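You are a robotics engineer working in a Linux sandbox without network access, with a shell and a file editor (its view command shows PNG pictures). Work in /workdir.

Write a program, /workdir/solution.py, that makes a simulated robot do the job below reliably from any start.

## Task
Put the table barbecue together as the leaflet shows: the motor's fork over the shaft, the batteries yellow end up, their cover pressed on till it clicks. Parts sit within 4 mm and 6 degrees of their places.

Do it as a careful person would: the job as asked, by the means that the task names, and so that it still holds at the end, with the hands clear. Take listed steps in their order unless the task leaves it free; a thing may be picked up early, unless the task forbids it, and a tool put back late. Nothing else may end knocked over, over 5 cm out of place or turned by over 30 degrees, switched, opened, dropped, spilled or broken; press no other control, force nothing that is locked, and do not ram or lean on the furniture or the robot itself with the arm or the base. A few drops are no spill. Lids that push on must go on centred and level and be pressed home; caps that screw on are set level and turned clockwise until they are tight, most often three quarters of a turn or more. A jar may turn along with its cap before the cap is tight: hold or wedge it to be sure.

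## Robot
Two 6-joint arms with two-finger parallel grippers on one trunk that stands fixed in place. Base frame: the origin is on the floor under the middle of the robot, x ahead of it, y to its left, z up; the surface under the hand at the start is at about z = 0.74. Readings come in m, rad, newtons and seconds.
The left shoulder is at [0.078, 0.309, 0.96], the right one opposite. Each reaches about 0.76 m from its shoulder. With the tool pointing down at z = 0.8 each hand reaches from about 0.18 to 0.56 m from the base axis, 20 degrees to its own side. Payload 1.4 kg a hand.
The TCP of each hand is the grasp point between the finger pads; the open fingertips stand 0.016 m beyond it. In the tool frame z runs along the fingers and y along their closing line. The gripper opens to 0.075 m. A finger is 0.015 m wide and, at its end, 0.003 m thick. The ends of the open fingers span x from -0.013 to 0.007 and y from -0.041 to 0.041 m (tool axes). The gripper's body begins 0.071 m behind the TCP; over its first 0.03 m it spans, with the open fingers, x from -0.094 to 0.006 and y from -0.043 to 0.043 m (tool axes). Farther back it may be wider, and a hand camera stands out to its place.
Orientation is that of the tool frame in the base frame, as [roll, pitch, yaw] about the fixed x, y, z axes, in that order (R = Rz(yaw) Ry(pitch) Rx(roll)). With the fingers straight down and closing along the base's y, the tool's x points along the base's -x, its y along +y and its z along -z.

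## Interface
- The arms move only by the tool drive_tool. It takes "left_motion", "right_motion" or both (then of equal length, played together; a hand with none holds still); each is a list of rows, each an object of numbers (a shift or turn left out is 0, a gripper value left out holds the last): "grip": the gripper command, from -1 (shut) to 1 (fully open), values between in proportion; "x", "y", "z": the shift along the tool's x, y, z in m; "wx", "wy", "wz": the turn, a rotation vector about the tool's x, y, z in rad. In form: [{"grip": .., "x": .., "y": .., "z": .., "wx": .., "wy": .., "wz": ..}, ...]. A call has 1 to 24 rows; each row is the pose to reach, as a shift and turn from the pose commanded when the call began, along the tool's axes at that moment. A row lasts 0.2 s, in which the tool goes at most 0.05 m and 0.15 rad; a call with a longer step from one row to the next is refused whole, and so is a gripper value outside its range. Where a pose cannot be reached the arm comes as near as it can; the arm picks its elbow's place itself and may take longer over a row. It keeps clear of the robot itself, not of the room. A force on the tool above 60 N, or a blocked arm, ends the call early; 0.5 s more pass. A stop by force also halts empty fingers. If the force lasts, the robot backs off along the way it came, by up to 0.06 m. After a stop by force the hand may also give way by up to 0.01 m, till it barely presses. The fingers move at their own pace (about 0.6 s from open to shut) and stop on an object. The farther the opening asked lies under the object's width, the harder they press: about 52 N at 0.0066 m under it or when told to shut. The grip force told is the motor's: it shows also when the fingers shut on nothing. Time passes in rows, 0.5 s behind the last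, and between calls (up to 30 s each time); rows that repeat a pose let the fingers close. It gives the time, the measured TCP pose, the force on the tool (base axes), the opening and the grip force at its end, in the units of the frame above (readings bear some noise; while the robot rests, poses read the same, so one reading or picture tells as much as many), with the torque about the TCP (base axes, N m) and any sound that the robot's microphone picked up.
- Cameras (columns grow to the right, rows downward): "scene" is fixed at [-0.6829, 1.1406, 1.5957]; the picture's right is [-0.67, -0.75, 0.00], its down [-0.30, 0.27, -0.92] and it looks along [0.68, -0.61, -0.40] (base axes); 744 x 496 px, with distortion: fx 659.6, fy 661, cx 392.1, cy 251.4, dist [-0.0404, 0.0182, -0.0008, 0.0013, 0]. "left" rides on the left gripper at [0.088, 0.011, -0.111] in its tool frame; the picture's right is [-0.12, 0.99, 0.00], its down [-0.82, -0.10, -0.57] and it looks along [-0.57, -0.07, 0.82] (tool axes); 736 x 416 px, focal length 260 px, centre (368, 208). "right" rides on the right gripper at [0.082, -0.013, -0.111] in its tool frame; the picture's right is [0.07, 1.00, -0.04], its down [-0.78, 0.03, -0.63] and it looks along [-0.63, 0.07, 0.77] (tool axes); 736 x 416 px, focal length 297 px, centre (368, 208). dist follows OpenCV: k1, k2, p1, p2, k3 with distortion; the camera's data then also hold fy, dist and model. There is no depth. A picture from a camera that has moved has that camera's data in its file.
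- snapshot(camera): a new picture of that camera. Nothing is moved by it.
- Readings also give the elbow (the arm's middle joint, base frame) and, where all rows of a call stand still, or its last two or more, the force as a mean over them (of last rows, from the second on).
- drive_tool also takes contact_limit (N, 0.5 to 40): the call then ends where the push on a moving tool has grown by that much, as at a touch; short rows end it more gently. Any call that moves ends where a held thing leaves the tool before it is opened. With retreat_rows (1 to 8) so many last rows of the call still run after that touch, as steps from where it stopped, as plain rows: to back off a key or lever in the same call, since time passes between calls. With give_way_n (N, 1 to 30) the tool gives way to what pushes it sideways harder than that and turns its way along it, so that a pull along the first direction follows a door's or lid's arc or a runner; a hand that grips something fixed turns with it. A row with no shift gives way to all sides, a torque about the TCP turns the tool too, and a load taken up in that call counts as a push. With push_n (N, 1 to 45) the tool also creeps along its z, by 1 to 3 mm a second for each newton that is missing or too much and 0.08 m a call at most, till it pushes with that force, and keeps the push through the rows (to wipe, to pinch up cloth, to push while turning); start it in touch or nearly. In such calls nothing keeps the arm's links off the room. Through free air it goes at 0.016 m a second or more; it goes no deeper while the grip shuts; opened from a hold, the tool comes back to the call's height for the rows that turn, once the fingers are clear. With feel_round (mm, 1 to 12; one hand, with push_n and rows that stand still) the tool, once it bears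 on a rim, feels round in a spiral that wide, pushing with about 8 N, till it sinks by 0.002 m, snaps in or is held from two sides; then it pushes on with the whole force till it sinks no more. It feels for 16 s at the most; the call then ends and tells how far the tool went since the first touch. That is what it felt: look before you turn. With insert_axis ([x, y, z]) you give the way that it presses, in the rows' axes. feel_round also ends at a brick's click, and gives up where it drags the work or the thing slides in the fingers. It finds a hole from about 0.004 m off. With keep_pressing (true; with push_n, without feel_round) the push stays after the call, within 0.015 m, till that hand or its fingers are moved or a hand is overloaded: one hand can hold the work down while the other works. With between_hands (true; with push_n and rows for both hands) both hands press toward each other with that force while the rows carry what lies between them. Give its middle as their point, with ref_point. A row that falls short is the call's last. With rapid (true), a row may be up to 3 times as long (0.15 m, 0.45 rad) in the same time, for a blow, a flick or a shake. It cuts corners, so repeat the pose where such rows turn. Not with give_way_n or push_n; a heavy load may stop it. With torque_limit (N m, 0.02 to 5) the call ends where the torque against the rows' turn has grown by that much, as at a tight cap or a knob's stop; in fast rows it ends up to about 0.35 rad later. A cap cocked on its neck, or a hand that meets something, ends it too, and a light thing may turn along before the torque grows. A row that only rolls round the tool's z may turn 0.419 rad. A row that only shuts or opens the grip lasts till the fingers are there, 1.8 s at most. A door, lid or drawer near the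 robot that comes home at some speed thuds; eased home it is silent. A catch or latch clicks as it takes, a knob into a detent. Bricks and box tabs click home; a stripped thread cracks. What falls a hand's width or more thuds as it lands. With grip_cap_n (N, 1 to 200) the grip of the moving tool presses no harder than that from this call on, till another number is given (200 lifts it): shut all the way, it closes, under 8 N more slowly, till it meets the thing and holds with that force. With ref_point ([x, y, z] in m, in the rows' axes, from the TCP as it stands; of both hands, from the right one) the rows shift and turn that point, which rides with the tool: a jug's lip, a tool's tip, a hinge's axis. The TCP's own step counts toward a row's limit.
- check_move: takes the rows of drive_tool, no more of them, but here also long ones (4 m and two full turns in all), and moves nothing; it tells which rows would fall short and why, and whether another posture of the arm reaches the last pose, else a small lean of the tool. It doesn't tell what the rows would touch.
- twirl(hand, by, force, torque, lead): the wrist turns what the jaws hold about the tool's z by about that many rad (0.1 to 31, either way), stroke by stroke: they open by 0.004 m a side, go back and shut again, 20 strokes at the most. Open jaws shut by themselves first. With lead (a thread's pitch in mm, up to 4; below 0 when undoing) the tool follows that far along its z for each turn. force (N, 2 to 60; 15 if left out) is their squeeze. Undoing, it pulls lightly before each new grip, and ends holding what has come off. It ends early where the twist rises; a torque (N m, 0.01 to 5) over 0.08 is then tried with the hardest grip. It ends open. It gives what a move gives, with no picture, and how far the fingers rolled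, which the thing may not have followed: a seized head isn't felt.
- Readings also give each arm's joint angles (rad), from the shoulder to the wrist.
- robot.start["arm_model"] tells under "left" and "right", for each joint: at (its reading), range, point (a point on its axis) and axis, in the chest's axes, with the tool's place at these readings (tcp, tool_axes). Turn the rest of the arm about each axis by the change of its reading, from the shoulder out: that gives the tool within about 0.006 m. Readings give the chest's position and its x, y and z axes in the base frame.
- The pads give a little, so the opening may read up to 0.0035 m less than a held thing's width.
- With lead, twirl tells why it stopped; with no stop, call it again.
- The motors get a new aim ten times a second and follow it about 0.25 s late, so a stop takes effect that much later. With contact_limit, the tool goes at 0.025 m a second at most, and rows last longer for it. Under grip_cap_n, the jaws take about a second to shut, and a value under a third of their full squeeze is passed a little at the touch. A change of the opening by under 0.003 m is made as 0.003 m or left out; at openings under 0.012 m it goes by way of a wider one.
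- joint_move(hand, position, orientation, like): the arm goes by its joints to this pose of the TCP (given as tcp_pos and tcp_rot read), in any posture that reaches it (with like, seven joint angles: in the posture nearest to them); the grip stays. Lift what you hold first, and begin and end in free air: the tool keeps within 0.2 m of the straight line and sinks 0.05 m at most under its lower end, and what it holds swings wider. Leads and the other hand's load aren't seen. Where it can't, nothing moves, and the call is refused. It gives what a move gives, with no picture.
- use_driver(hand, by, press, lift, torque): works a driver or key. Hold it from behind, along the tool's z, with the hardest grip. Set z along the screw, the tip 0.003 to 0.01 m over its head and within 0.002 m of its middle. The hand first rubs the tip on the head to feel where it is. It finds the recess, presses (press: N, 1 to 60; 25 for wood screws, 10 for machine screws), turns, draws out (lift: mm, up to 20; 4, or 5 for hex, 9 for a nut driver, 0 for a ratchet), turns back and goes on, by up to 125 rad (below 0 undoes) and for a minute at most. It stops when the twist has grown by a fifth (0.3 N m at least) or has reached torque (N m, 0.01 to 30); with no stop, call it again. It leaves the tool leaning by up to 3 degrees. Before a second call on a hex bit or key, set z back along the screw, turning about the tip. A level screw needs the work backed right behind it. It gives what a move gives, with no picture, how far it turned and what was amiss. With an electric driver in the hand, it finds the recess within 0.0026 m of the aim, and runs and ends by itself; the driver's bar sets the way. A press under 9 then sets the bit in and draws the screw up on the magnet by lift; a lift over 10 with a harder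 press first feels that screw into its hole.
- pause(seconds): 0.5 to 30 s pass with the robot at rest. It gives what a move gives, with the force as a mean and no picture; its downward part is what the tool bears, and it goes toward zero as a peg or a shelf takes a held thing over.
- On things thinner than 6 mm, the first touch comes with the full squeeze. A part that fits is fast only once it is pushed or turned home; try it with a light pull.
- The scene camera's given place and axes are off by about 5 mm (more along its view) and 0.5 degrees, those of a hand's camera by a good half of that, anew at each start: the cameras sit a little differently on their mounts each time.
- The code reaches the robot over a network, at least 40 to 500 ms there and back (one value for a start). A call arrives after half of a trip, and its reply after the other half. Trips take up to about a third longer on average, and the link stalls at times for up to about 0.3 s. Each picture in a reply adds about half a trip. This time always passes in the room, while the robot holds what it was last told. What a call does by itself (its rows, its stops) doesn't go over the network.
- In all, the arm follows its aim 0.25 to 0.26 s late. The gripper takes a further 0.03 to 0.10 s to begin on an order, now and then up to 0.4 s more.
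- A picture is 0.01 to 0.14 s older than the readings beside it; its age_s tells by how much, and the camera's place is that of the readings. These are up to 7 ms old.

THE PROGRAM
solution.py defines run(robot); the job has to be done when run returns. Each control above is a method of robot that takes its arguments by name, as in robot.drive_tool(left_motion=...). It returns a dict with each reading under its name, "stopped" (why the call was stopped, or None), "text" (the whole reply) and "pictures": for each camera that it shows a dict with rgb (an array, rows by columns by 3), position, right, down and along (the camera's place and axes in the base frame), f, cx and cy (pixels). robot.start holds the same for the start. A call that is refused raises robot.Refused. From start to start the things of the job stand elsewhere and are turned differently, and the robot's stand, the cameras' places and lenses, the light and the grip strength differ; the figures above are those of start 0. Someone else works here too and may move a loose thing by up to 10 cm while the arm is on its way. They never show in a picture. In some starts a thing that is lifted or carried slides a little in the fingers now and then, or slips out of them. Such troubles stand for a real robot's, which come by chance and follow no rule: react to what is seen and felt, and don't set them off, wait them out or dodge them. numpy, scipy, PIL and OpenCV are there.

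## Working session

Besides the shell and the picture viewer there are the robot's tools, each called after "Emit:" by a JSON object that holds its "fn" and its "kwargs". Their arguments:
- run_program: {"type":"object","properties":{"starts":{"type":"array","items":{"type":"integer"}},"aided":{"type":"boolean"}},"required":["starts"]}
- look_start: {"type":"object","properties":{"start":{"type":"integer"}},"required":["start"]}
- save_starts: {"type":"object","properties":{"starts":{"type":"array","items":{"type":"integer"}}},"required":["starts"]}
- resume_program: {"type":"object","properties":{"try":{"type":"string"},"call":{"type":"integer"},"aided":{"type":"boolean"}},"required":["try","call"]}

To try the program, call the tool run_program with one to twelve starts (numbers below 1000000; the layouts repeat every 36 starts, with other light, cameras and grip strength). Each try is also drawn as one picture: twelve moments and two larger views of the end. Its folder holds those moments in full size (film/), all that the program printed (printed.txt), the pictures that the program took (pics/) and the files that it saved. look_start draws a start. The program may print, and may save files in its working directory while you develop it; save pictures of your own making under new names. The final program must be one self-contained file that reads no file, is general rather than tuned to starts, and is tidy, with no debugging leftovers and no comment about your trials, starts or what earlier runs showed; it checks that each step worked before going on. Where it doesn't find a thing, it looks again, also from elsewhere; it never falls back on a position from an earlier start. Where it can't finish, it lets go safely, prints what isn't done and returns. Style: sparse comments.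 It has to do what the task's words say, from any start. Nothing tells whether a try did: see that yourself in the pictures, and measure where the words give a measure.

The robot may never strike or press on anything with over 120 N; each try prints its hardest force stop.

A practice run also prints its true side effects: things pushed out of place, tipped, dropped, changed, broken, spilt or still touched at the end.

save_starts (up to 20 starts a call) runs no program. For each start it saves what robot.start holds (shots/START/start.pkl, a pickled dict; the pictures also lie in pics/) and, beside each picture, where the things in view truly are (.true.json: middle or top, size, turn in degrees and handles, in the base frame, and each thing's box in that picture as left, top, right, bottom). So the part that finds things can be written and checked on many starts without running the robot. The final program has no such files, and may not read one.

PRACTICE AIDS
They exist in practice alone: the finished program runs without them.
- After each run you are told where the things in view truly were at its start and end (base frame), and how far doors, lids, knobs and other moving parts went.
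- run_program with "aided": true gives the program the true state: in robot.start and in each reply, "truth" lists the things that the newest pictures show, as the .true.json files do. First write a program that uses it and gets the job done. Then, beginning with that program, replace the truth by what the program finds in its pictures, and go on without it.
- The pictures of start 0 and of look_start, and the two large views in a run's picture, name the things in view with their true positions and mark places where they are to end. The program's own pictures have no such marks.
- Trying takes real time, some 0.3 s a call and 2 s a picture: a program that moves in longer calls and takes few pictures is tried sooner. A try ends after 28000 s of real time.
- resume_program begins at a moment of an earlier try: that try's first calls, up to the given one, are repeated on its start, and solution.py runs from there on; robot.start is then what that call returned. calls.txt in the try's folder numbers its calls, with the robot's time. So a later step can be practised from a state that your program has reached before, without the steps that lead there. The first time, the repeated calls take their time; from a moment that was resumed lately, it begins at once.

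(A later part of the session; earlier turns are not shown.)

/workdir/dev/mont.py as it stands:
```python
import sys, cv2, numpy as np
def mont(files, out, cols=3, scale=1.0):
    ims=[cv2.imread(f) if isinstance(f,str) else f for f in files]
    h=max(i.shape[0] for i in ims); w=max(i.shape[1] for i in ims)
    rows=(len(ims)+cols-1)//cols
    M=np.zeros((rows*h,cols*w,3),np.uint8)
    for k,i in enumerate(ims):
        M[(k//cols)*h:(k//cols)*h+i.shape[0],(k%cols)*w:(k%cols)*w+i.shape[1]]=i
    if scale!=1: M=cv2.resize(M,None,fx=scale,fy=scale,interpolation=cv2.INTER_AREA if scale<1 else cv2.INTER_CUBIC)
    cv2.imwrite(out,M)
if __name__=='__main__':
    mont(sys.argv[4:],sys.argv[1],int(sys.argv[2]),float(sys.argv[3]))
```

View /workdir/view/a.png

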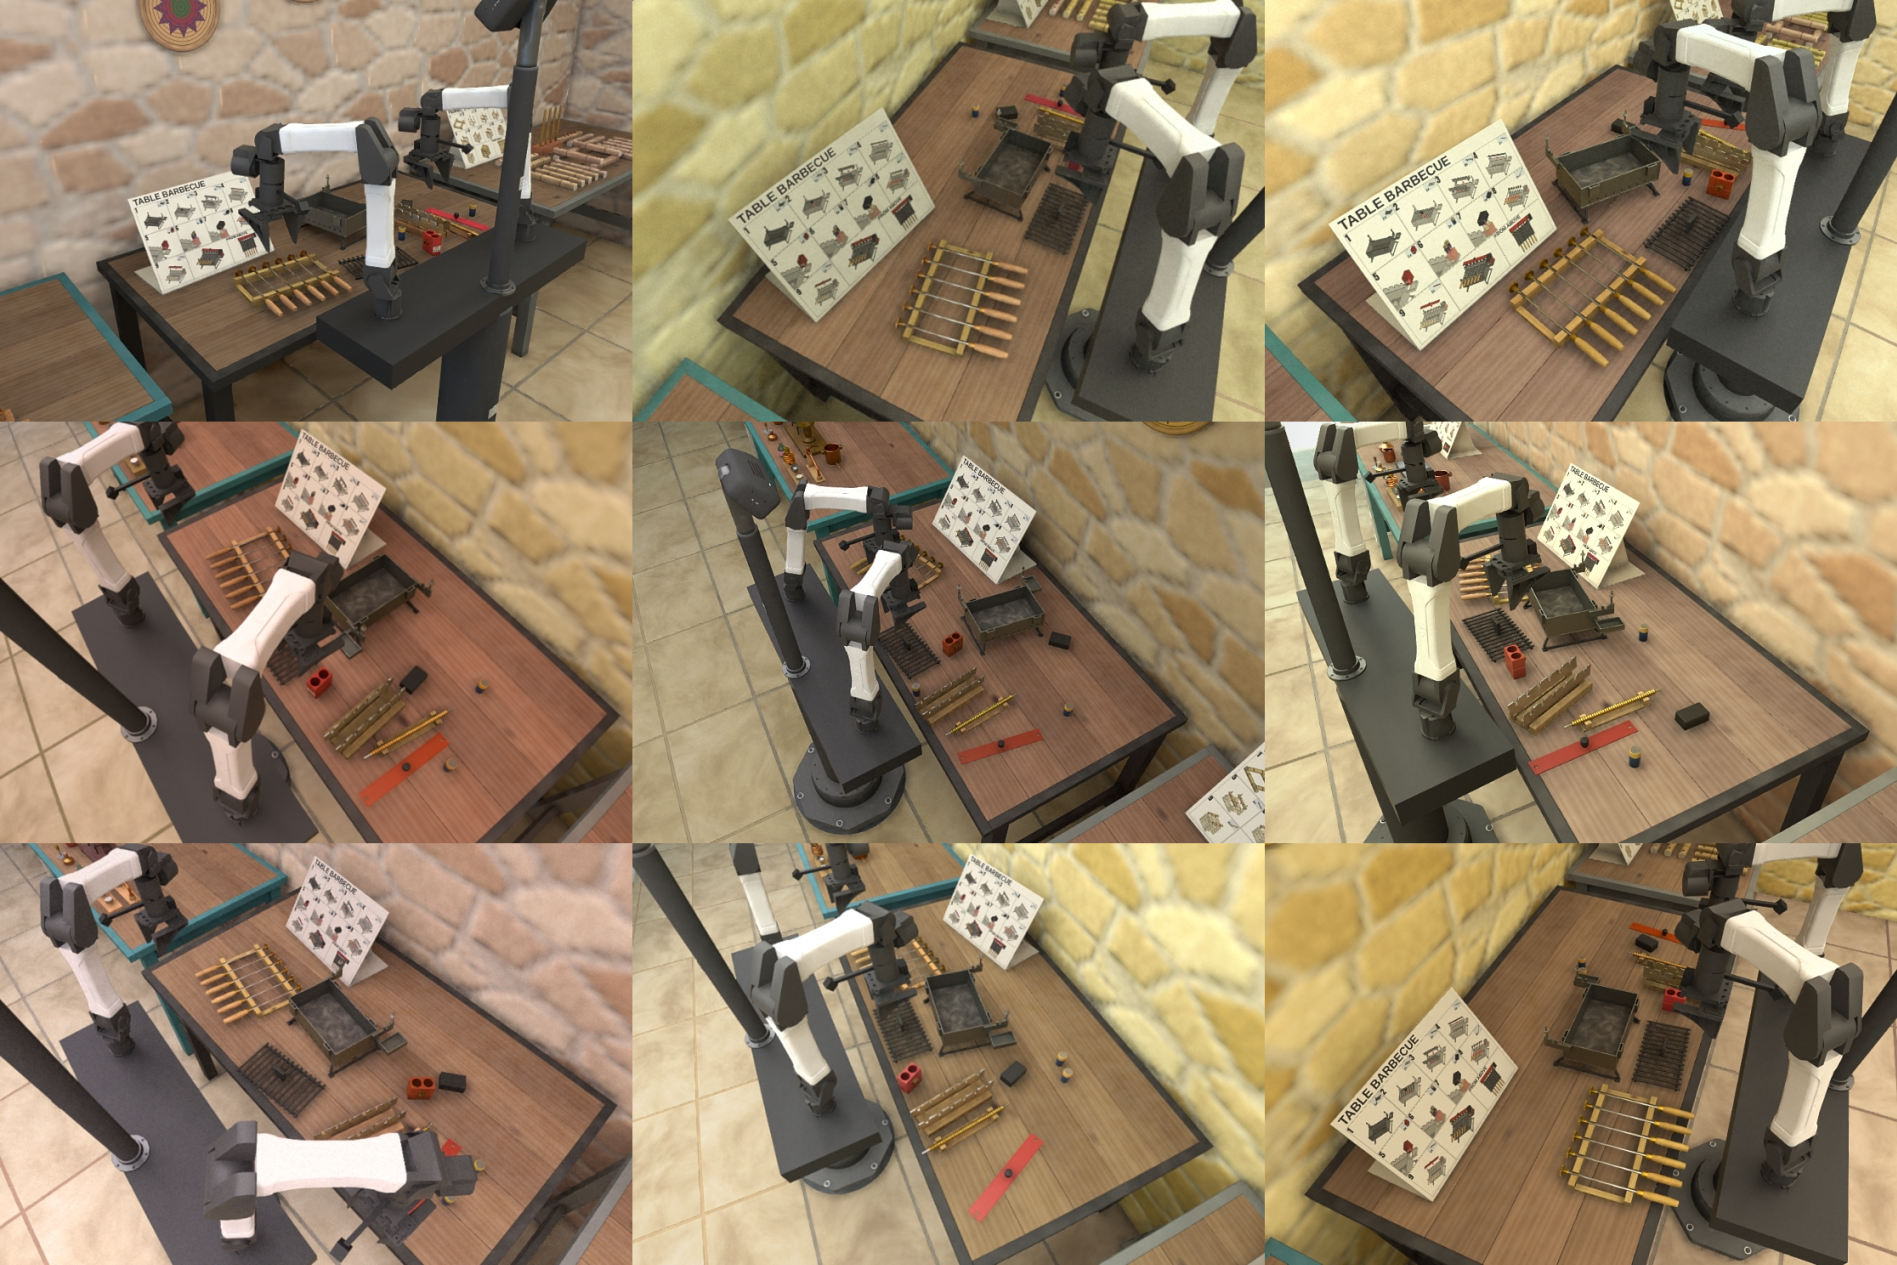

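```bash
cd /workdir; cat > dev/t1.py <<'E'
import pickle, numpy as np, cv2
np.set_printoptions(precision=4,suppress=True,linewidth=160)
from scipy.spatial.transform import Rotation as Rot
for s in range(0,36,1):
    st=pickle.load(open(f'shots/{s}/start.pkl','rb'))
    o=[]
    for h in ['left','right']:
        p=st['pictures'][h]; R=Rot.from_euler('xyz',st[h+'_tcp_rot']).as_matrix()
        o+= [R.T@(p['position']-st[h+'_tcp_pos']), R.T@p['along'], p['f'],p['rgb'].shape[:2], 'dist' in p]
    if s<10: print(s,*o, st['pictures']['scene']['position'],st['pictures']['scene']['f'],st['pictures']['scene']['rgb'].shape)
# zero pose of arm
def fk(m,q):
    R=np.eye(3); t=np.zeros(3); pts=[];axs=[]
    for i in range(7):
        a=np.array(m['axis'][i]); p=np.array(m['point'][i])
        pts.append(R@p+t); axs.append(R@a)
        if not a.any(): continue
        Ri=Rot.from_rotvec(a/np.linalg.norm(a)*(q[i]-m['at'][i])).as_matrix()
        t=t+R@(p-Ri@p); R=R@Ri
    return R@np.array(m['tcp'])+t, R@np.array(m['tool_axes']).T, np.array(pts), np.array(axs)
for s in [0,1]:
  st=pickle.load(open(f'shots/{s}/start.pkl','rb'))
  for h in ['left','right']:
    p,R,P,A=fk(st['arm_model'][h],[0,0,0,np.pi/2,np.pi/2,np.pi/2,0])
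    print(h,p,R.ravel()); print(np.c_[P,A])
st=pickle.load(open(f'shots/1/start.pkl','rb'));c=st['pictures']['scene']
for u,v in [(217,378),(356,243)]:
    d=c['along']+c['right']*(u-c['cx'])/c['f']+c['down']*(v-c['cy'])/c['f']
    print(c['position']+d*(0.75-c['position'][2])/d[2])
E
python3 dev/t1.py
```

```text
0 [ 0.0888  0.0103 -0.1116] [-0.5656 -0.0712  0.8216] 260.4 (416, 736) False [ 0.0823 -0.0134 -0.1114] [-0.6284  0.0731  0.7746] 296.6 (416, 736) False [-0.6829  1.1406  1.5957] 659.6 (496, 744, 3)
1 [ 0.0809  0.0083 -0.1122] [-0.6043  0.0076  0.7968] 287.8 (416, 736) False [ 0.0798 -0.0072 -0.1107] [-0.669   0.0237  0.7429] 273.7 (416, 736) False [0.2934 0.7121 1.6666] 482.4 (496, 744, 3)
2 [ 0.082   0.0121 -0.1098] [-0.6014 -0.0693  0.796 ] 275.9 (416, 736) False [ 0.0829 -0.0133 -0.1101] [-0.5877  0.0728  0.8057] 265.7 (416, 736) False [0.0473 0.871  1.5442] 520.4 (496, 744, 3)
3 [ 0.079   0.0091 -0.1098] [-0.5739 -0.0106  0.8188] 284.9 (416, 736) False [ 0.0868 -0.0071 -0.1112] [-0.5328  0.1006  0.8403] 266.3 (416, 736) False [ 0.1382 -0.5138  1.761 ] 475.4 (496, 744, 3)
4 [ 0.0873  0.0104 -0.1116] [-0.6599 -0.1007  0.7447] 270.8 (416, 736) False [ 0.077  -0.0068 -0.1081] [-0.5439  0.068   0.8363] 301.7 (416, 736) False [-0.1357 -1.1162  2.2195] 640.2 (496, 744, 3)
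5 [ 0.0825  0.0012 -0.1058] [-0.6555  0.0061  0.7551] 275.8 (416, 736) False [ 0.0838 -0.0024 -0.1074] [-0.6639  0.1283  0.7367] 253.5 (416, 736) False [-0.1309 -1.1035  1.6689] 640.2 (496, 744, 3)
6 [ 0.0866  0.0121 -0.1116] [-0.6032 -0.0147  0.7974] 278.2 (416, 736) False [ 0.084  -0.005  -0.1084] [-0.6006  0.0437  0.7984] 264.1 (416, 736) False [ 0.1057 -0.5251  1.7569] 484.8 (496, 744, 3)
7 [ 0.0808  0.0023 -0.1097] [-0.5645 -0.0014  0.8254] 266.7 (416, 736) False [ 0.0846 -0.0137 -0.1103] [-0.5827  0.0203  0.8124] 273.4 (416, 736) False [ 0.1551 -0.8448  1.7151] 441.9 (496, 744, 3)
8 [ 0.0781  0.0128 -0.1077] [-0.6139 -0.0197  0.7892] 298.7 (416, 736) False [ 0.0817 -0.0089 -0.108 ] [-0.5823  0.0731  0.8097] 299.9 (416, 736) False [0.3069 0.7673 1.6957] 509.3 (496, 744, 3)
9 [ 0.0866  0.0129 -0.1109] [-0.6372 -0.0314  0.7702] 256.0 (416, 736) False [ 0.0808 -0.0077 -0.1098] [-0.5592  0.0225  0.8286] 282.7 (416, 736) False [-0.0643  0.6076  1.7133] 538.8 (496, 744, 3)
left [0.281  0.3    0.0837] [-1.     -0.      0.0001 -0.      1.     -0.0001 -0.     -0.0001 -1.    ]
[[ 0.06    0.3    -0.0409  0.      0.     -1.    ]
 [ 0.08    0.3    -0.      0.      1.      0.    ]
 [ 0.08    0.3    -0.      0.      0.      0.    ]
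 [ 0.08    0.3     0.264   0.      1.      0.    ]
 [ 0.325   0.3     0.324   0.      1.      0.    ]
 [ 0.3645  0.3     0.25    1.     -0.      0.    ]
 [ 0.325   0.3     0.2147 -0.0001  0.0001  1.    ]]
right [ 0.281  -0.2999  0.0837] [-1.     -0.      0.     -0.      1.     -0.0001 -0.     -0.0001 -1.    ]
[[ 0.06   -0.3    -0.0409  0.      0.      1.    ]
 [ 0.08   -0.3     0.     -0.0001  1.      0.    ]
 [ 0.08   -0.3     0.      0.      0.      0.    ]
 [ 0.08   -0.3     0.264  -0.0001  1.      0.    ]
 [ 0.325  -0.2999  0.324  -0.0001  1.     -0.    ]
 [ 0.3645 -0.3     0.25   -1.     -0.0001 -0.0001]
 [ 0.325  -0.3     0.2147  0.     -0.0001 -1.    ]]
left [0.281  0.3    0.0837] [-1.     -0.0001  0.0002 -0.0001  1.      0.0001 -0.0002  0.0001 -1.    ]
[[ 0.06    0.3    -0.0409  0.      0.     -1.    ]
 [ 0.08    0.3     0.      0.      1.      0.    ]
 [ 0.08    0.3     0.      0.      0.      0.    ]
 [ 0.08    0.3     0.264   0.      1.      0.    ]
 [ 0.325   0.2999  0.3241  0.      1.      0.    ]
 [ 0.3645  0.3001  0.2501  1.     -0.      0.0002]
 [ 0.325   0.3001  0.2148 -0.0002 -0.0001  1.    ]]
right [ 0.281  -0.3     0.0837] [-1.      0.      0.0001  0.      1.      0.     -0.0001  0.0001 -1.    ]
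[[ 0.06   -0.3    -0.0409  0.      0.      1.    ]
 [ 0.08   -0.3    -0.      0.      1.      0.    ]
 [ 0.08   -0.3    -0.      0.      0.      0.    ]
 [ 0.08   -0.3     0.2641  0.      1.      0.    ]
 [ 0.325  -0.2999  0.324   0.      1.      0.    ]
 [ 0.3644 -0.3     0.25   -1.      0.     -0.0001]
 [ 0.325  -0.3     0.2147  0.0001  0.     -1.    ]]
[0.7503 0.5075 0.75  ]
[0.6643 0.0782 0.75  ]
```

```bash
cd /workdir; cat > dev/xlib.py <<'E'
import pickle, time, os
import numpy as np, cv2
from scipy.spatial.transform import Rotation as Rot
np.set_printoptions(precision=4,suppress=True,linewidth=160)
DOWN=np.diag([-1.,1,-1])
def T(R=np.eye(3),p=(0,0,0)):
    M=np.eye(4); M[:3,:3]=R; M[:3,3]=p; return M
def rz(a): return Rot.from_euler('z',a).as_matrix()
def ry(a): return Rot.from_euler('y',a).as_matrix()
def rx(a): return Rot.from_euler('x',a).as_matrix()
inv=np.linalg.inv
class X:
    def __init__(s,robot):
        s.r=robot; s.last=robot.start; s.log=[('start',{},robot.start)]
        s.cmd={h:s.pose(h) for h in ('left','right')}
        s.cam={}
        for h in ('left','right'):
            p=robot.start['pictures'].get(h)
            if p is None:
                p=s.call('snapshot',camera=h)['pictures'][h]
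            s.cam[h]=inv(s.pose(h))@T(np.c_[p['right'],p['down'],p['along']],p['position'])
    def pose(s,h): return T(Rot.from_euler('xyz',s.last[h+'_tcp_rot']).as_matrix(),s.last[h+'_tcp_pos'])
    def call(s,name,show=False,**k):
        t=time.time()
        try: r=getattr(s.r,name)(**k)
        except s.r.Refused as e:
            print('REFUSED',name,e); return None
        if 'left_tcp_pos' in r: s.last=r
        s.log.append((name,k,r))
        if show: print(name,round(time.time()-t,2),list(r.get('pictures',{})),'\n',r['text'])
        return r
    def jm(s,h,M,**k):
        r=s.call('joint_move',hand=h,position=M[:3,3].tolist(),orientation=Rot.from_matrix(M[:3,:3]).as_euler('xyz').tolist(),**k)
        if r: s.cmd[h]=M.copy()
        return r
    def move(s,h,M,v=0.04,w=0.12,hold=0,grip=None,**k):
        D=inv(s.cmd[h])@M; rv=Rot.from_matrix(D[:3,:3]).as_rotvec(); d=D[:3,3]
        n=max(1,int(np.ceil(max(np.linalg.norm(d)/v,np.linalg.norm(rv)/w))))
        rows=[dict(zip(('x','y','z','wx','wy','wz'),map(float,np.r_[d,rv]*min(i,n)/n))) for i in range(1,n+1+hold)]
        if grip is not None:
            for r in rows: r['grip']=grip
        r=s.call('drive_tool',**{h+'_motion':rows},**k)
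        if r: s.cmd[h]=M.copy()
        return r
    def look(s,h,eye,tgt,roll=0):
        a=np.array(tgt,float)-eye; a/=np.linalg.norm(a)
        rad=np.array([eye[0]-0.06,eye[1]-(0.3 if h=='left' else -0.3),0]); rad/=np.linalg.norm(rad)
        d=rad+np.array([0,0,2.]); d-=a*(d@a); d/=np.linalg.norm(d)
        return T(np.c_[np.cross(d,a),d,a]@rz(roll),eye)@inv(s.cam[h])
    def save(s): pickle.dump(s.log,open('log.pkl','wb'))
E
cat > dev/e1.py <<'E'
def run(robot):
    x=X(robot)
    print(os.getcwd(), [a for a in dir(robot) if not a.startswith('_')])
    x.move('left',T(DOWN,[0.3,0.2,1.05]),show=True)
    x.call('snapshot',camera='left',show=True)
    c=np.array([0.76,0.285,0.88]); n=np.array([-0.85,0.17,0.5]); u=np.array([0.196,0.98,0]); up=np.cross(u,n)
    if up[2]<0: up=-up
    k=0
    for d,a,b in [(0.3,0,0),(0.22,0.11,0.05),(0.22,-0.11,0.05),(0.22,-0.11,-0.03),(0.22,0.11,-0.03)]:
        t=c+u*a+up*b
        M=x.look('left',t+n*d+np.array([0,0,0.03]),t+up*d*0.4)
        r=x.jm('left',M,show=k==0); k+=1
        print(M[:3,3],x.pose('left')[:3,3])
        x.call('snapshot',camera='left')
    x.call('check_move',left_motion=[dict(z=0.5)],show=True)
    x.call('pause',seconds=0.5,show=True)
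    x.save()
E
cat dev/xlib.py dev/e1.py > solution.py
```

```text
(no output)
```

Emit:
{"fn": "run_program", "kwargs": {"starts": [1], "aided": true}}

```text
start 1: the program ran to its end; ended at 9 s after 14 calls; force stops 0; side effects: none; picture: runs/004_start1/film.png
truly, at the start (base frame, m): barbecue trough middle [0.52, -0.13, 0.828], turned -92.0 degrees; charcoal grate middle [0.335, -0.045, 0.776], turned -91.0 degrees; notched spit rest middle [0.4, -0.375, 0.785], turned 3.0 degrees; notched spit rest middle [0.398, -0.335, 0.785], turned 3.0 degrees; brass worm shaft middle [0.424, -0.458, 0.77], turned 177.0 degrees; red spit motor middle [0.338, -0.251, 0.781], turned -10.0 degrees; blue battery middle [0.49, -0.602, 0.773], turned 59.0 degrees; blue battery middle [0.73, -0.351, 0.773], turned -60.0 degrees; cogged spit middle [0.445, 0.409, 0.772], turned -81.0 degrees; cogged spit middle [0.452, 0.366, 0.772], turned -81.0 degrees; cogged spit middle [0.459, 0.322, 0.772], turned -81.0 degrees; cogged spit middle [0.466, 0.278, 0.772], turned -81.0 degrees; cogged spit middle [0.473, 0.234, 0.772], turned -81.0 degrees; cogged spit middle [0.479, 0.19, 0.772], turned -81.0 degrees; red cog guard middle [0.48, -0.533, 0.761], turned 0.0 degrees; battery cover middle [0.631, -0.396, 0.763], turned -53.0 degrees
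truly, at the end (base frame, m): barbecue trough middle [0.52, -0.13, 0.828], turned -92.0 degrees; charcoal grate middle [0.335, -0.045, 0.776], turned -91.0 degrees; notched spit rest middle [0.4, -0.375, 0.785], turned 3.0 degrees; notched spit rest middle [0.398, -0.335, 0.785], turned 3.0 degrees; brass worm shaft middle [0.424, -0.458, 0.77], turned 177.0 degrees; red spit motor middle [0.338, -0.251, 0.781], turned -10.0 degrees; blue battery middle [0.49, -0.602, 0.773], turned 59.0 degrees; blue battery middle [0.73, -0.351, 0.773], turned -60.0 degrees; cogged spit middle [0.445, 0.409, 0.772], turned -81.0 degrees; cogged spit middle [0.452, 0.366, 0.772], turned -81.0 degrees; cogged spit middle [0.459, 0.322, 0.772], turned -81.0 degrees; cogged spit middle [0.466, 0.278, 0.772], turned -81.0 degrees; cogged spit middle [0.473, 0.234, 0.772], turned -81.0 degrees; cogged spit middle [0.479, 0.19, 0.772], turned -81.0 degrees; red cog guard middle [0.48, -0.533, 0.761], turned 0.0 degrees; battery cover middle [0.631, -0.396, 0.763], turned -53.0 degrees
/workdir/runs/004_start1 ['Refused', 'start']
drive_tool 0.74 [] 
 clock: 1.1
left_tcp_pos: [0.2787, 0.1089, 1.0299]
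left_tcp_rot: [-3.138, 0.002, -3.142]
left_contact_force: [1.9, -1.6, 0.9]
left_moment: [0.0, -0.03, -0.01]
left_gripper_width: 0.0749
left_grip_force: 0.0
left_joint angles: [0.627, 0.218, 0.0, 1.384, 1.536, 1.569, 0.628]
left_elbow: [0.1218, 0.2549, 1.2181]
left hand out of reach, approached as far as the arm can: row 2 (row 2: joint 4 at its end (1 is at the shoulder); short by 0.019 m and 0.0 rad)
right_tcp_pos: [0.2825, -0.1782, 1.0202]
right_tcp_rot: [3.136, 0.003, -3.138]
right_contact_force: [-0.3, -0.7, -0.4]
right_moment: [0.02, -0.01, -0.03]
right_gripper_width: 0.0749
right_grip_force: 0.1
right_joint angles: [0.426, 0.086, 0.0, 1.578, 1.473, 1.567, 0.422]
right_elbow: [0.0991, -0.282, 1.223]
left joints allow a turn about the tool's z of: [2.793, -1.396]
chest position: [-0.0, 0.0001, 0.96]
chest axes: [[1.0, 0.0, 0.0], [0.0, 1.0, 0.0], [0.0, 0.0, 1.0]]
snapshot 0.78 ['left'] 
 taken
REFUSED joint_move it found no way there; nothing moved
[0.6345 0.3003 1.0258] [0.2787 0.1089 1.0299]
REFUSED joint_move it found no way there; nothing moved
[0.7475 0.3897 1.0254] [0.2787 0.1089 1.0299]
REFUSED joint_move it found no way there; nothing moved
[0.7041 0.1746 1.0238] [0.2787 0.1089 1.0299]
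REFUSED joint_move it found no way there; nothing moved
[0.6649 0.1824 0.9545] [0.2787 0.1089 1.0299]
REFUSED joint_move it found no way there; nothing moved
[0.7083 0.3975 0.9562] [0.2787 0.1089 1.0299]
check_move 0.38 [] 
 every row is in reach
pause 0.76 [] 
 clock: 9.1
left_tcp_pos: [0.2782, 0.1092, 1.0296]
left_tcp_rot: [-3.138, 0.0, -3.142]
left_contact_force: [1.5, -1.6, 0.2]
left_mean force: [1.98, -1.2, 1.05]
left_moment: [0.02, 0.0, 0.01]
left_gripper_width: 0.0749
left_grip_force: 0.1
left_joint angles: [0.628, 0.216, 0.0, 1.388, 1.536, 1.569, 0.628]
left_elbow: [0.1218, 0.2549, 1.2181]
right_tcp_pos: [0.2825, -0.1783, 1.0202]
right_tcp_rot: [3.136, 0.003, -3.138]
right_contact_force: [-0.8, 0.0, -0.4]
right_mean force: [0.11, -0.03, -0.4]
right_moment: [-0.02, -0.01, 0.01]
right_gripper_width: 0.0749
right_grip_force: 0.0
right_joint angles: [0.426, 0.086, 0.0, 1.578, 1.473, 1.567, 0.422]
right_elbow: [0.0991, -0.282, 1.223]
chest position: [-0.0, 0.0001, 0.96]
chest axes: [[1.0, 0.0, 0.0], [0.0, 1.0, 0.0], [0.0, 0.0, 1.0]]
```

```bash
cd /workdir; cat >> dev/xlib.py <<'E'
LO=np.array([-2.583,-1.535,0,0.035,-1.535,0.035,-2.059]); HI=np.array([3.019,2.059,0,3.054,1.535,3.106,2.059])
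def ik(h,M):
    sg=1 if h=='left' else -1
    W=M[:3,3]-M[:3,:3]@[0.044,0,0.1663]-[0.06,0.3*sg,0.96]
    ph=np.arctan2(W[1],W[0])
    th,al,be=Rot.from_matrix(rz(-ph)@M[:3,:3]@DOWN).as_euler('YXZ')
    r=np.hypot(W[0],W[1])-0.02+0.074*np.sin(th); z=W[2]+0.074*np.cos(th)
    a,b=0.264,np.hypot(0.245,0.06); d=np.hypot(r,z)
    c=(d*d-a*a-b*b)/(2*a*b)
    if abs(c)>1: return None
    e=np.arccos(c); q1=np.arctan2(r,z)-np.arctan2(b*np.sin(e),a+b*np.cos(e))
    q3=e+np.arctan2(0.06,0.245)
    q=np.array([-sg*ph,q1,0,q3,th-q1-q3+np.pi,np.pi/2+sg*al,sg*be])
    return q if np.all(q>=LO-1e-9) and np.all(q<=HI+1e-9) else None
def view(x,h,tgt,dist,pitch,yaw,up=0.35,lean=0):
    R=rz(yaw)@ry(-pitch)@rx(lean)@DOWN
    p=x.cam[h]@np.r_[np.array([0,-np.sin(up),np.cos(up)])*dist,1]
    return T(R,np.array(tgt)-R@p[:3])
E
cat > dev/e1.py <<'E'
def run(robot):
    x=X(robot)
    c=np.array([0.76,0.285,0.88]); n=np.array([-0.85,0.17,0.5]); u=np.array([0.196,0.98,0]); up=np.cross(u,n)
    if up[2]<0: up=-up
    def go(h,M):
        q=ik(h,M)
        print(h,M[:3,3],q)
        if q is None: return
        r=x.jm(h,M,like=q.tolist())
        if r: 
            print('   ',x.pose(h)[:3,3],np.array(r[h+'_joint angles']),r[h+'_contact_force'],r['clock'],len(x.log))
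            x.call('snapshot',camera=h)
    for d,a,b in [(0.36,0,0),(0.22,0.11,0.06),(0.22,-0.11,0.06),(0.22,-0.11,-0.0),(0.22,0.11,-0.0),(0.24,0.1,-0.08),(0.24,-0.08,-0.08)]:
        t=c+u*a+up*b
        go('left',view(x,'left',t,d,0.7,-0.2))
    t=np.array([0.52,-0.13,0.84])
    go('left',view(x,'left',t,0.28,0.3,-1.3))
    go('left',T(DOWN,[0.28,0.4,1.0]))
    for tt,d,p,y in [(t,0.3,0.1,0),(t,0.24,-0.1,0),(t+[0,-0.12,0],0.2,0.2,0),(t+[0,0.12,0],0.2,0.2,0),(t+[0.06,-0.12,0.02],0.2,0.5,1.57),(t+[0.06,-0.12,0.02],0.2,0.0,1.57),(t+[0.06,-0.12,0.02],0.2,0.1,-1.0)]:
        go('right',view(x,'right',tt,d,p,y))
    x.save()
E
cat dev/xlib.py dev/e1.py > solution.py; python3 - <<'E'
import sys; sys.path.insert(0,'/workdir/dev')
from xlib import *
st=pickle.load(open('/workdir/shots/0/start.pkl','rb'))
for h in ['left','right']:
    print(ik(h,T(Rot.from_euler('xyz',st[h+'_tcp_rot']).as_matrix(),st[h+'_tcp_pos'])),st[h+'_joint angles'])
E
```

```text
[-0.4617  0.0942  0.      1.6006  1.4394  1.5767 -0.4581] [-0.463, 0.094, 0.0, 1.599, 1.442, 1.578, -0.457]
[0.451  0.1246 0.     1.5617 1.4537 1.5676 0.4474] [0.452, 0.124, 0.0, 1.562, 1.454, 1.567, 0.449]
```

Emit:
{"fn": "run_program", "kwargs": {"starts": [1], "aided": true}}

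```text
start 1: the program ran to its end; ended at 11 s after 10 calls; force stops 0; side effects: none; picture: runs/005_start1/film.png
truly, at the start (base frame, m): barbecue trough middle [0.52, -0.13, 0.828], turned -92.0 degrees; charcoal grate middle [0.335, -0.045, 0.776], turned -91.0 degrees; notched spit rest middle [0.4, -0.375, 0.785], turned 3.0 degrees; notched spit rest middle [0.398, -0.335, 0.785], turned 3.0 degrees; brass worm shaft middle [0.424, -0.458, 0.77], turned 177.0 degrees; red spit motor middle [0.338, -0.251, 0.781], turned -10.0 degrees; blue battery middle [0.49, -0.602, 0.773], turned 59.0 degrees; blue battery middle [0.73, -0.351, 0.773], turned -60.0 degrees; cogged spit middle [0.445, 0.409, 0.772], turned -81.0 degrees; cogged spit middle [0.452, 0.366, 0.772], turned -81.0 degrees; cogged spit middle [0.459, 0.322, 0.772], turned -81.0 degrees; cogged spit middle [0.466, 0.278, 0.772], turned -81.0 degrees; cogged spit middle [0.473, 0.234, 0.772], turned -81.0 degrees; cogged spit middle [0.479, 0.19, 0.772], turned -81.0 degrees; red cog guard middle [0.48, -0.533, 0.761], turned 0.0 degrees; battery cover middle [0.631, -0.396, 0.763], turned -53.0 degrees
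truly, at the end (base frame, m): barbecue trough middle [0.604, -0.151, 0.828], turned -93.0 degrees; charcoal grate middle [0.335, -0.045, 0.776], turned -91.0 degrees; notched spit rest middle [0.4, -0.375, 0.785], turned 3.0 degrees; notched spit rest middle [0.398, -0.335, 0.785], turned 3.0 degrees; brass worm shaft middle [0.424, -0.458, 0.77], turned 177.0 degrees; red spit motor middle [0.338, -0.251, 0.781], turned -10.0 degrees; blue battery middle [0.49, -0.602, 0.773], turned 59.0 degrees; blue battery middle [0.73, -0.351, 0.773], turned -60.0 degrees; cogged spit middle [0.445, 0.409, 0.772], turned -81.0 degrees; cogged spit middle [0.452, 0.366, 0.772], turned -81.0 degrees; cogged spit middle [0.459, 0.322, 0.772], turned -81.0 degrees; cogged spit middle [0.466, 0.278, 0.772], turned -81.0 degrees; cogged spit middle [0.473, 0.234, 0.772], turned -81.0 degrees; cogged spit middle [0.479, 0.19, 0.772], turned -81.0 degrees; red cog guard middle [0.48, -0.533, 0.761], turned 0.0 degrees; battery cover middle [0.631, -0.396, 0.763], turned -53.0 degrees
left [0.5931 0.3101 1.0411] [-0.0536  0.633   0.      0.8503  0.9742  1.4085 -0.1957]
    [0.593  0.3098 1.0411] [-0.052  0.628  0.     0.86   0.967  1.408 -0.195] [-7.8, -0.9, -4.8] 1.5 2
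left [0.7595 0.3888 1.0173] None
left [0.7164 0.1732 1.0173] None
left [0.687  0.179  0.9654] None
left [0.7301 0.3946 0.9654] None
left [0.6724 0.396  0.9069] [-0.2019  1.1291  0.      0.4902  0.8629  1.3161 -0.3143]
    [0.6733 0.3964 0.9086] [-0.202  1.124  0.     0.496  0.855  1.318 -0.314] [-7.2, -2.3, -1.0] 3.5 4
left [0.6372 0.2196 0.9069] [ 0.1295  0.807   0.      1.0974  0.5384  1.5254 -0.0539]
    [0.6365 0.2203 0.9058] [ 0.129  0.808  0.     1.1    0.538  1.524 -0.058] [7.9, -1.4, 0.3] 5.8 6
left [ 0.4992 -0.0866  0.988 ] None
left [0.28 0.4  1.  ] [-0.3621  0.0402  0.      1.7053  1.3961  1.5708 -0.3621]
    [0.2801 0.4003 1.0002] [-0.361  0.042  0.     1.702  1.398  1.574 -0.361] [2.2, 0.5, -0.1] 8.2 8
right [ 0.4708 -0.1219  1.0034] None
right [ 0.5211 -0.1221  0.9523] None
right [ 0.5099 -0.2422  0.9142] [0.1249 0.7337 0.     1.0676 1.1418 1.5956 0.1225]
    [ 0.5109 -0.2416  0.9138] [0.124 0.731 0.    1.073 1.133 1.592 0.126] [-6.9, 0.2, -1.1] 10.4 10
right [ 0.5099 -0.0022  0.9142] None
right [ 0.5722 -0.2816  0.9279] None
right [ 0.5722 -0.2451  0.9347] None
right [ 0.5851 -0.2436  0.9349] None
```

```bash
cd /workdir; ls runs/005_start1 runs/005_start1/*/; cat runs/005_start1/calls.txt | cut -c1-200; cat > dev/v.py <<'E'
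import sys,cv2
from mont import mont
out,cols,sc=sys.argv[1],int(sys.argv[2]),float(sys.argv[3])
mont([cv2.imread(f) if 'scene' in f else cv2.imread(f)[::-1,::-1] for f in sys.argv[4:]],out,cols,sc)
E
python3 dev/v.py view/a.png 2 1.35 $(ls runs/005_start1/pics/*.png | grep -v 000_)
```

```text
runs/005_start1:
calls.txt
film
film.png
log.pkl
pics
printed.txt
solution.py

runs/005_start1/film/:
00_0s.png
01_0s.png
02_6s.png
03_6s.png
04_6s.png
05_6s.png
06_11s.png
07_11s.png
08_11s.png
09_11s.png
10_11s.png
11_11s.png

runs/005_start1/pics/:
000_left.json
000_left.png
000_right.json
000_right.png
000_scene.json
000_scene.png
002_left.json
002_left.png
004_left.json
004_left.png
007_left.json
007_left.png
009_left.json
009_left.png
011_right.json
011_right.png
1 1.5 s joint_move
2 1.9 s snapshot
3 3.5 s joint_move
4 4.0 s snapshot
5 5.8 s joint_move
6 6.4 s snapshot
7 8.2 s joint_move
8 8.7 s snapshot
9 10.4 s joint_move
10 10.9 s snapshot
```

View /workdir/view/a.png

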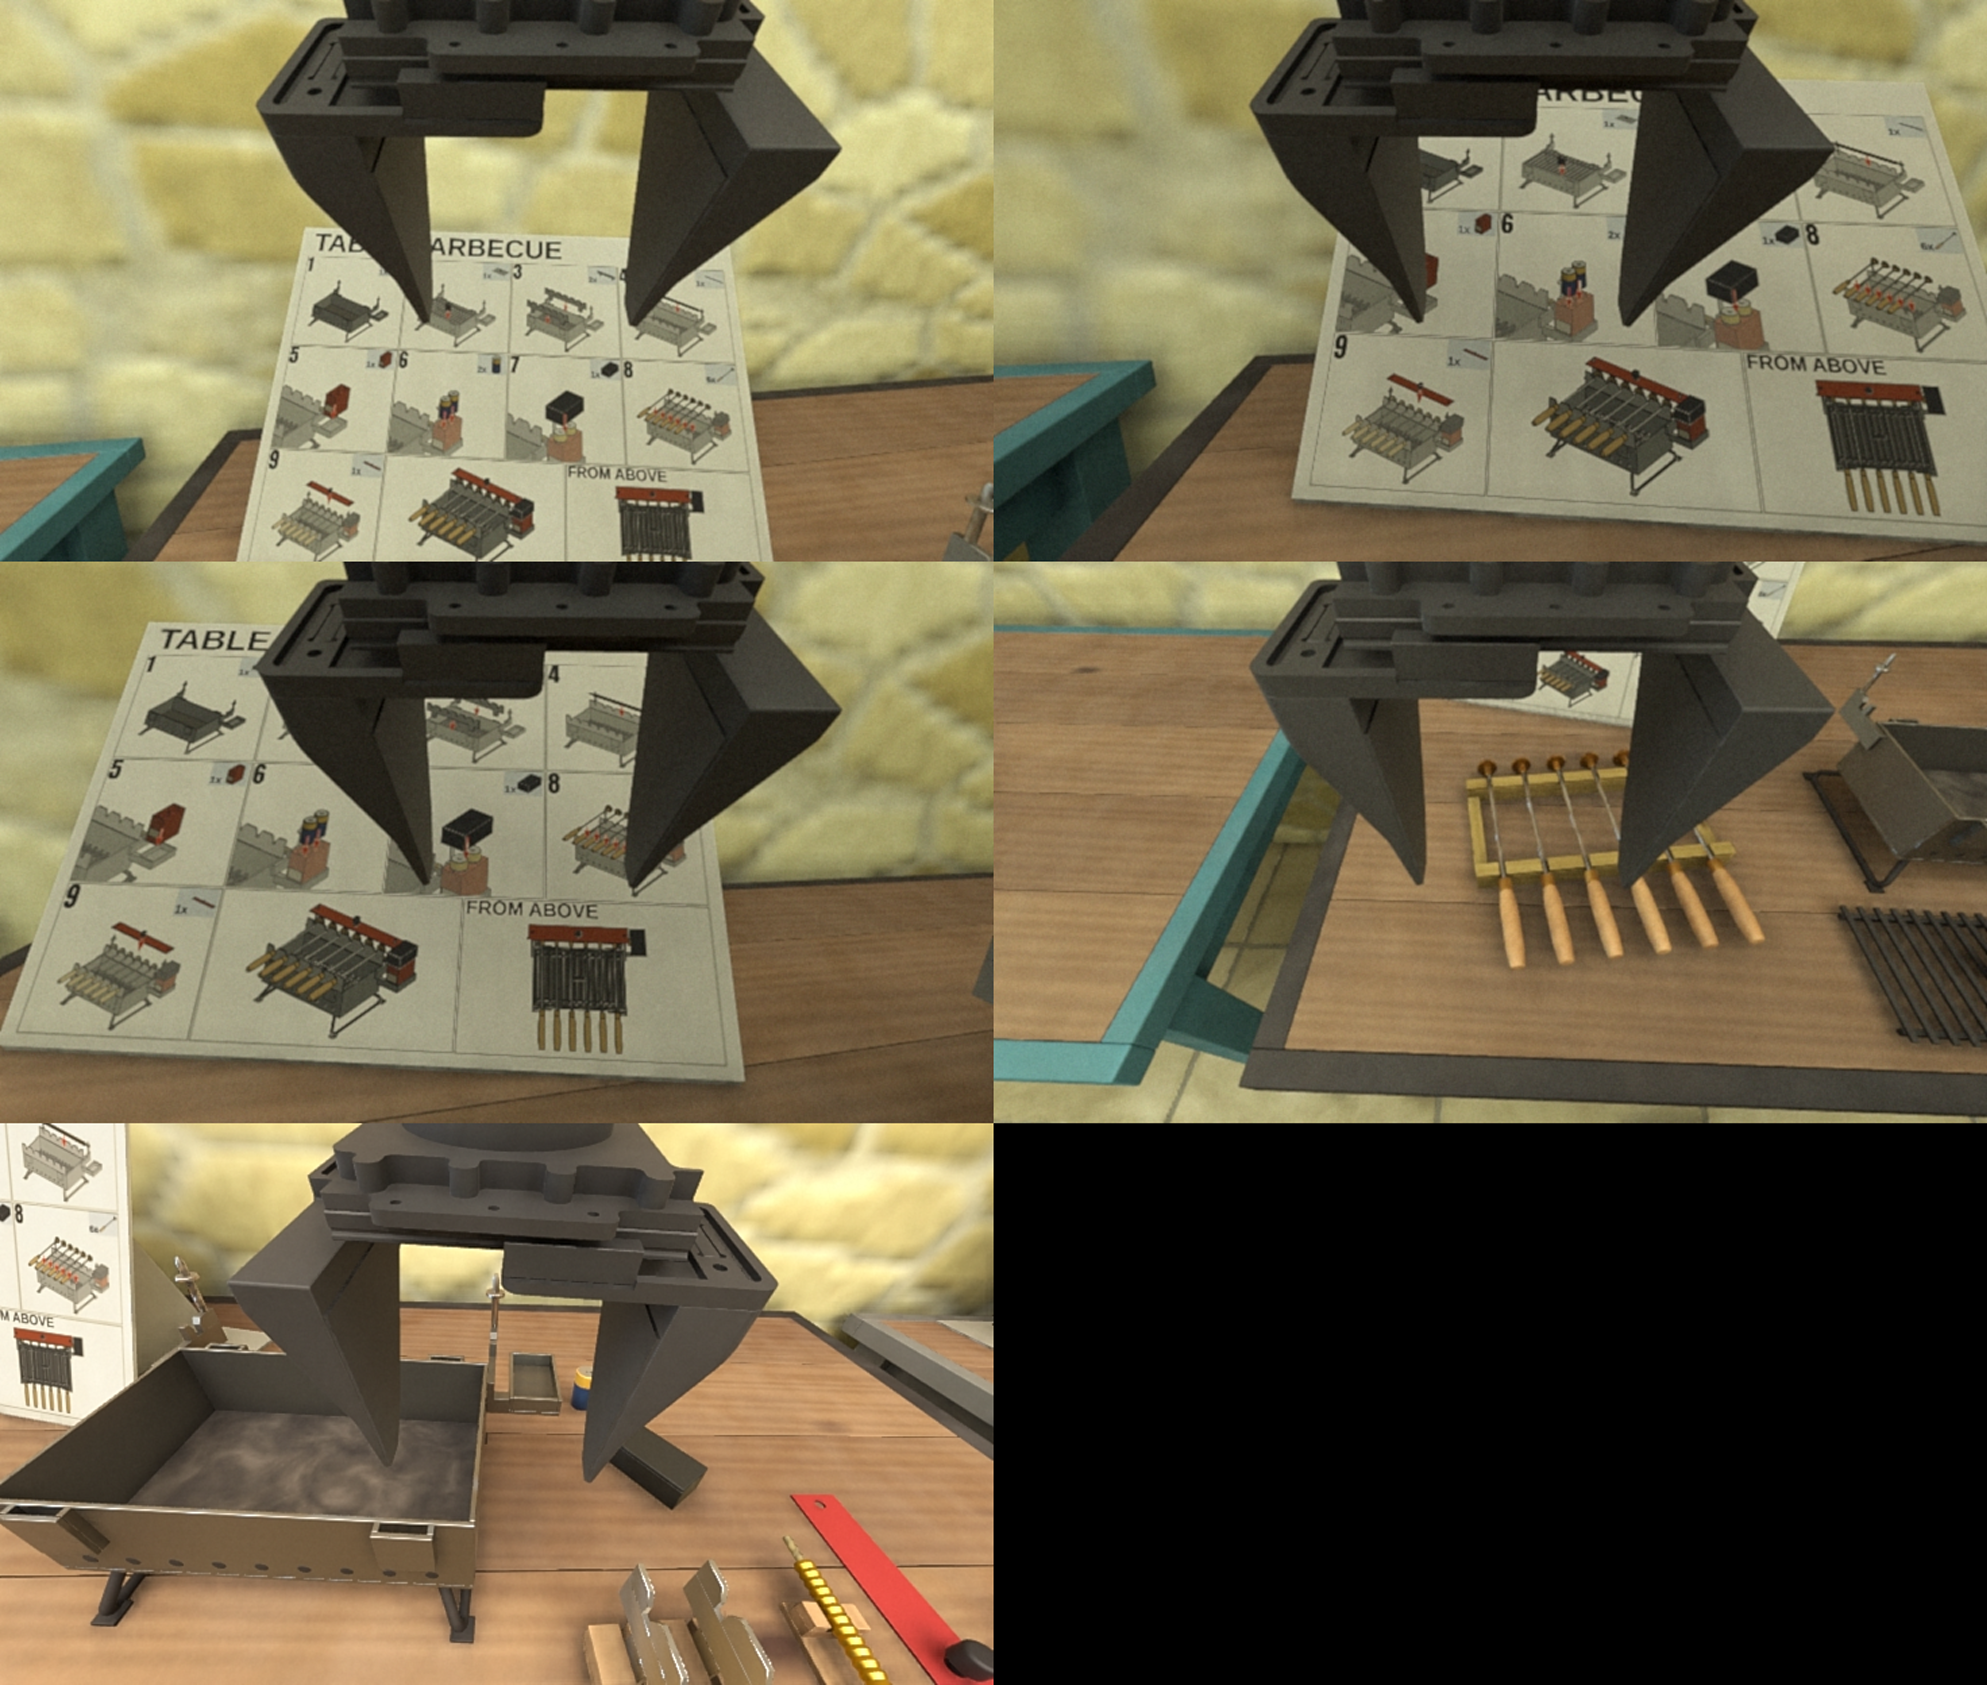

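View /workdir/runs/005_start1/film.png

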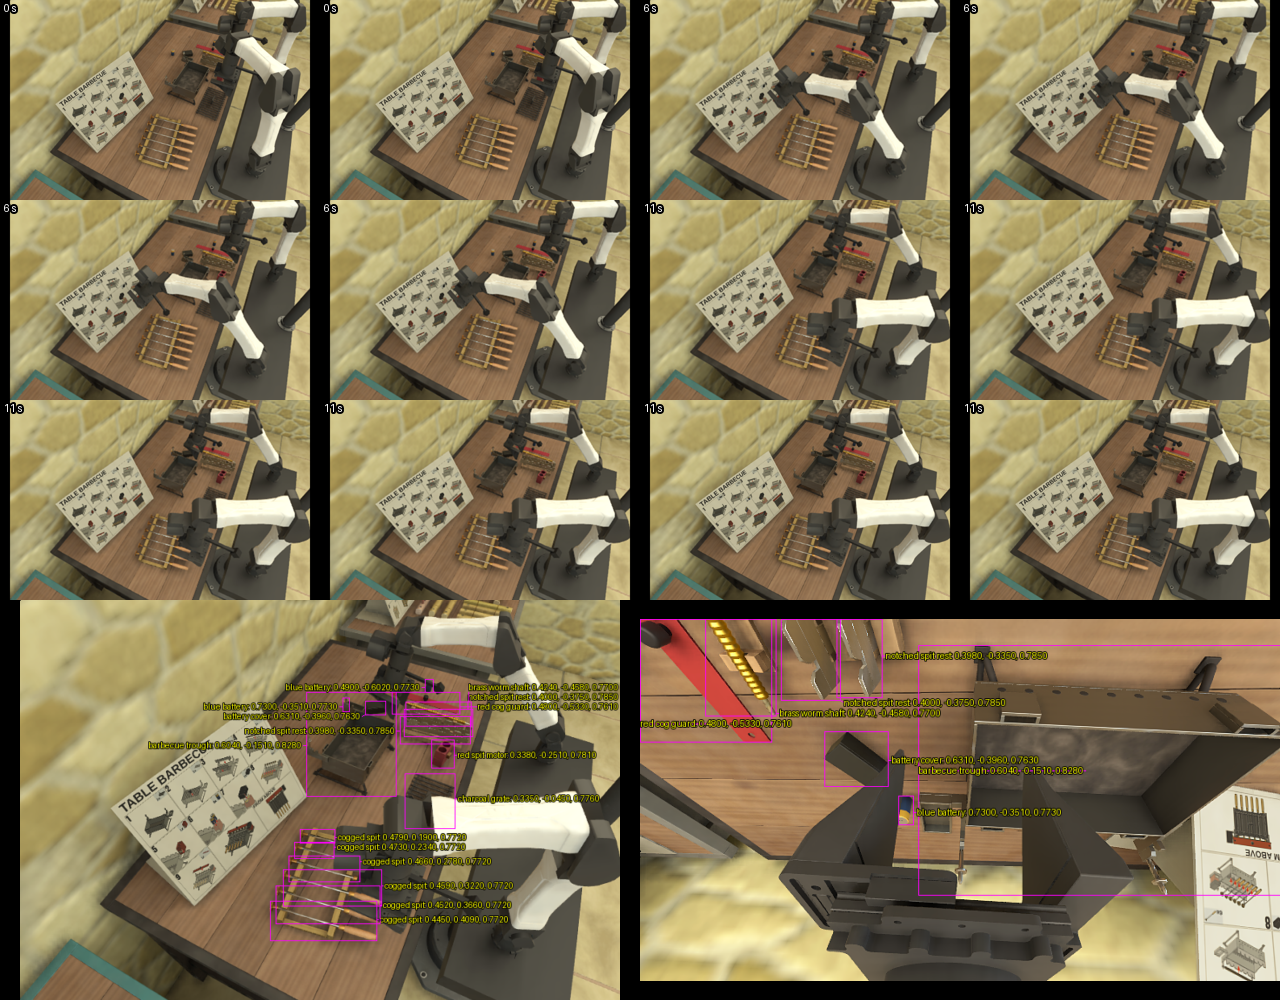

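```bash
cd /workdir; cat > dev/truth.py <<'E'
import json,pickle,numpy as np
def things(s):
    T={}
    for c in ['scene','right','left']:
        for t in json.load(open(f'/workdir/shots/{s}/pics/000_{c}.true.json'))['things']:
            T[(t['name'],tuple(t['centre']))]=t
    return list(T.values())
def start(s): return pickle.load(open(f'/workdir/shots/{s}/start.pkl','rb'))
E
cd dev; python3 - <<'E'
from truth import *
for s in list(range(14)):
    seen=set(); o=[]
    for t in things(s):
        if t['name'] in seen: continue
        seen.add(t['name']); o.append(t['name'].split()[-1][:3]+' '+','.join(str(int(round(v*1000))) for v in t['size'])+(f"t{t['tilt']}" if t['tilt'] else ''))
    print(s,' '.join(o),things(s)[1]['foot_top_z'][0])
import collections
D=collections.defaultdict(list)
for s in range(36):
    for t in things(s): D[t['name']].append(t['size']+[t['tilt']])
for k,v in D.items(): v=np.array(v); print(k,v.min(0),v.max(0),v.mean(0).round(4))
E
pip list 2>/dev/null | head -40; which gcc g++ cc clang
```

```text
0 tro 307,215,165 gra 223,129,55 res 237,3,62t3 sha 271,13,13t10 mot 44,62,64 bat 25,25,47 spi 26,267,26t9 gua 263,40,25 cov 41,69,28 0.74
1 tro 300,210,161 gra 218,126,54 res 231,3,61t3 sha 265,13,13t15 mot 43,61,63 bat 24,24,46 spi 26,261,26t9 gua 257,39,24 cov 40,68,28 0.749
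2 tro 314,220,169 gra 228,132,56 res 242,3,64t3 sha 277,14,14t15 mot 45,64,66 bat 25,25,48 spi 27,273,27t9 gua 269,41,25 cov 42,71,29 0.735
3 tro 313,219,168 gra 228,131,56 res 241,3,64t3 sha 276,14,14t10 mot 45,64,66 bat 25,25,48 spi 27,272,27t8 gua 268,41,25 cov 42,71,29 0.734
4 tro 311,218,167 gra 226,130,56 res 240,3,63t3 sha 274,13,13t15 mot 45,63,65 bat 25,25,48 spi 26,270,26t9 gua 266,40,25 cov 41,70,29 0.739
5 tro 305,214,164 gra 222,128,55 res 235,3,62t3 sha 269,13,13t10 mot 44,62,64 bat 24,24,47 spi 26,265,26t9 gua 262,40,24 cov 41,69,28 0.745
6 tro 318,223,171 gra 232,134,57 res 246,4,65t3 sha 281,14,14t15 mot 46,65,67 bat 26,26,49 spi 27,277,27t9 gua 273,41,26 cov 42,72,29 0.731
7 tro 320,224,172 gra 233,134,57 res 247,4,65t3 sha 283,14,14t15 mot 46,65,67 bat 26,26,49 spi 27,279,27t9 gua 275,41,26 cov 43,72,30 0.736
8 tro 305,214,164 gra 222,128,55 res 235,3,62t3 sha 269,13,13t15 mot 44,62,64 bat 24,24,47 spi 26,265,26t9 gua 262,40,24 cov 41,69,28 0.75
9 tro 302,211,162 gra 220,127,54 res 233,3,61t3 sha 266,13,13t10 mot 44,61,63 bat 24,24,47 spi 26,262,26t9 gua 259,39,24 cov 40,68,28 0.749
10 tro 319,224,172 gra 233,134,57 res 246,4,65t3 sha 282,14,14t15 mot 46,65,67 bat 26,26,49 spi 27,278,27t9 gua 274,41,26 cov 43,72,30 0.738
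11 tro 313,220,168 gra 228,132,56 res 242,3,64t3 sha 277,14,14t15 mot 45,64,66 bat 25,25,48 spi 27,273,27t9 gua 269,41,25 cov 42,71,29 0.733
12 tro 303,213,163 gra 221,127,54 res 234,3,62t3 sha 268,13,13t15 mot 44,62,64 bat 24,24,47 spi 26,264,26t9 gua 260,39,24 cov 40,69,28 0.74
13 tro 319,223,171 gra 232,134,57 res 246,4,65t3 sha 281,14,14t15 mot 46,65,67 bat 26,26,49 spi 27,277,27t9 gua 274,41,26 cov 43,72,30 0.743
barbecue trough [0.3   0.21  0.161 0.   ] [0.324 0.227 0.174 0.   ] [0.31   0.2173 0.1666 0.    ]
charcoal grate [0.218 0.126 0.054 0.   ] [0.236 0.136 0.058 0.   ] [0.2258 0.1302 0.0555 0.    ]
notched spit rest [0.231 0.003 0.061 3.   ] [0.25  0.004 0.066 3.   ] [0.2392 0.0033 0.0631 3.    ]
brass worm shaft [ 0.265  0.013  0.013 10.   ] [2.86e-01 1.40e-02 1.40e-02 1.50e+01] [2.738e-01 1.340e-02 1.340e-02 1.375e+01]
red spit motor [0.043 0.061 0.063 0.   ] [0.047 0.066 0.068 0.   ] [0.0448 0.0631 0.0651 0.    ]
blue battery [0.024 0.024 0.046 0.   ] [0.026 0.026 0.05  0.   ] [0.0249 0.0249 0.0478 0.    ]
cogged spit [0.026 0.261 0.026 8.   ] [0.028 0.282 0.028 9.   ] [0.0265 0.2698 0.0265 8.9722]
red cog guard [0.257 0.039 0.024 0.   ] [0.278 0.042 0.026 0.   ] [0.2661 0.0402 0.0249 0.    ]
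battery cover [0.04  0.068 0.028 0.   ] [0.043 0.073 0.03  0.   ] [0.0414 0.0701 0.0287 0.    ]which: no gcc in (/usr/local/sbin:/usr/local/bin:/usr/sbin:/usr/bin:/sbin:/bin)
which: no g++ in (/usr/local/sbin:/usr/local/bin:/usr/sbin:/usr/bin:/sbin:/bin)
which: no cc in (/usr/local/sbin:/usr/local/bin:/usr/sbin:/usr/bin:/sbin:/bin)
which: no clang in (/usr/local/sbin:/usr/local/bin:/usr/sbin:/usr/bin:/sbin:/bin)
```

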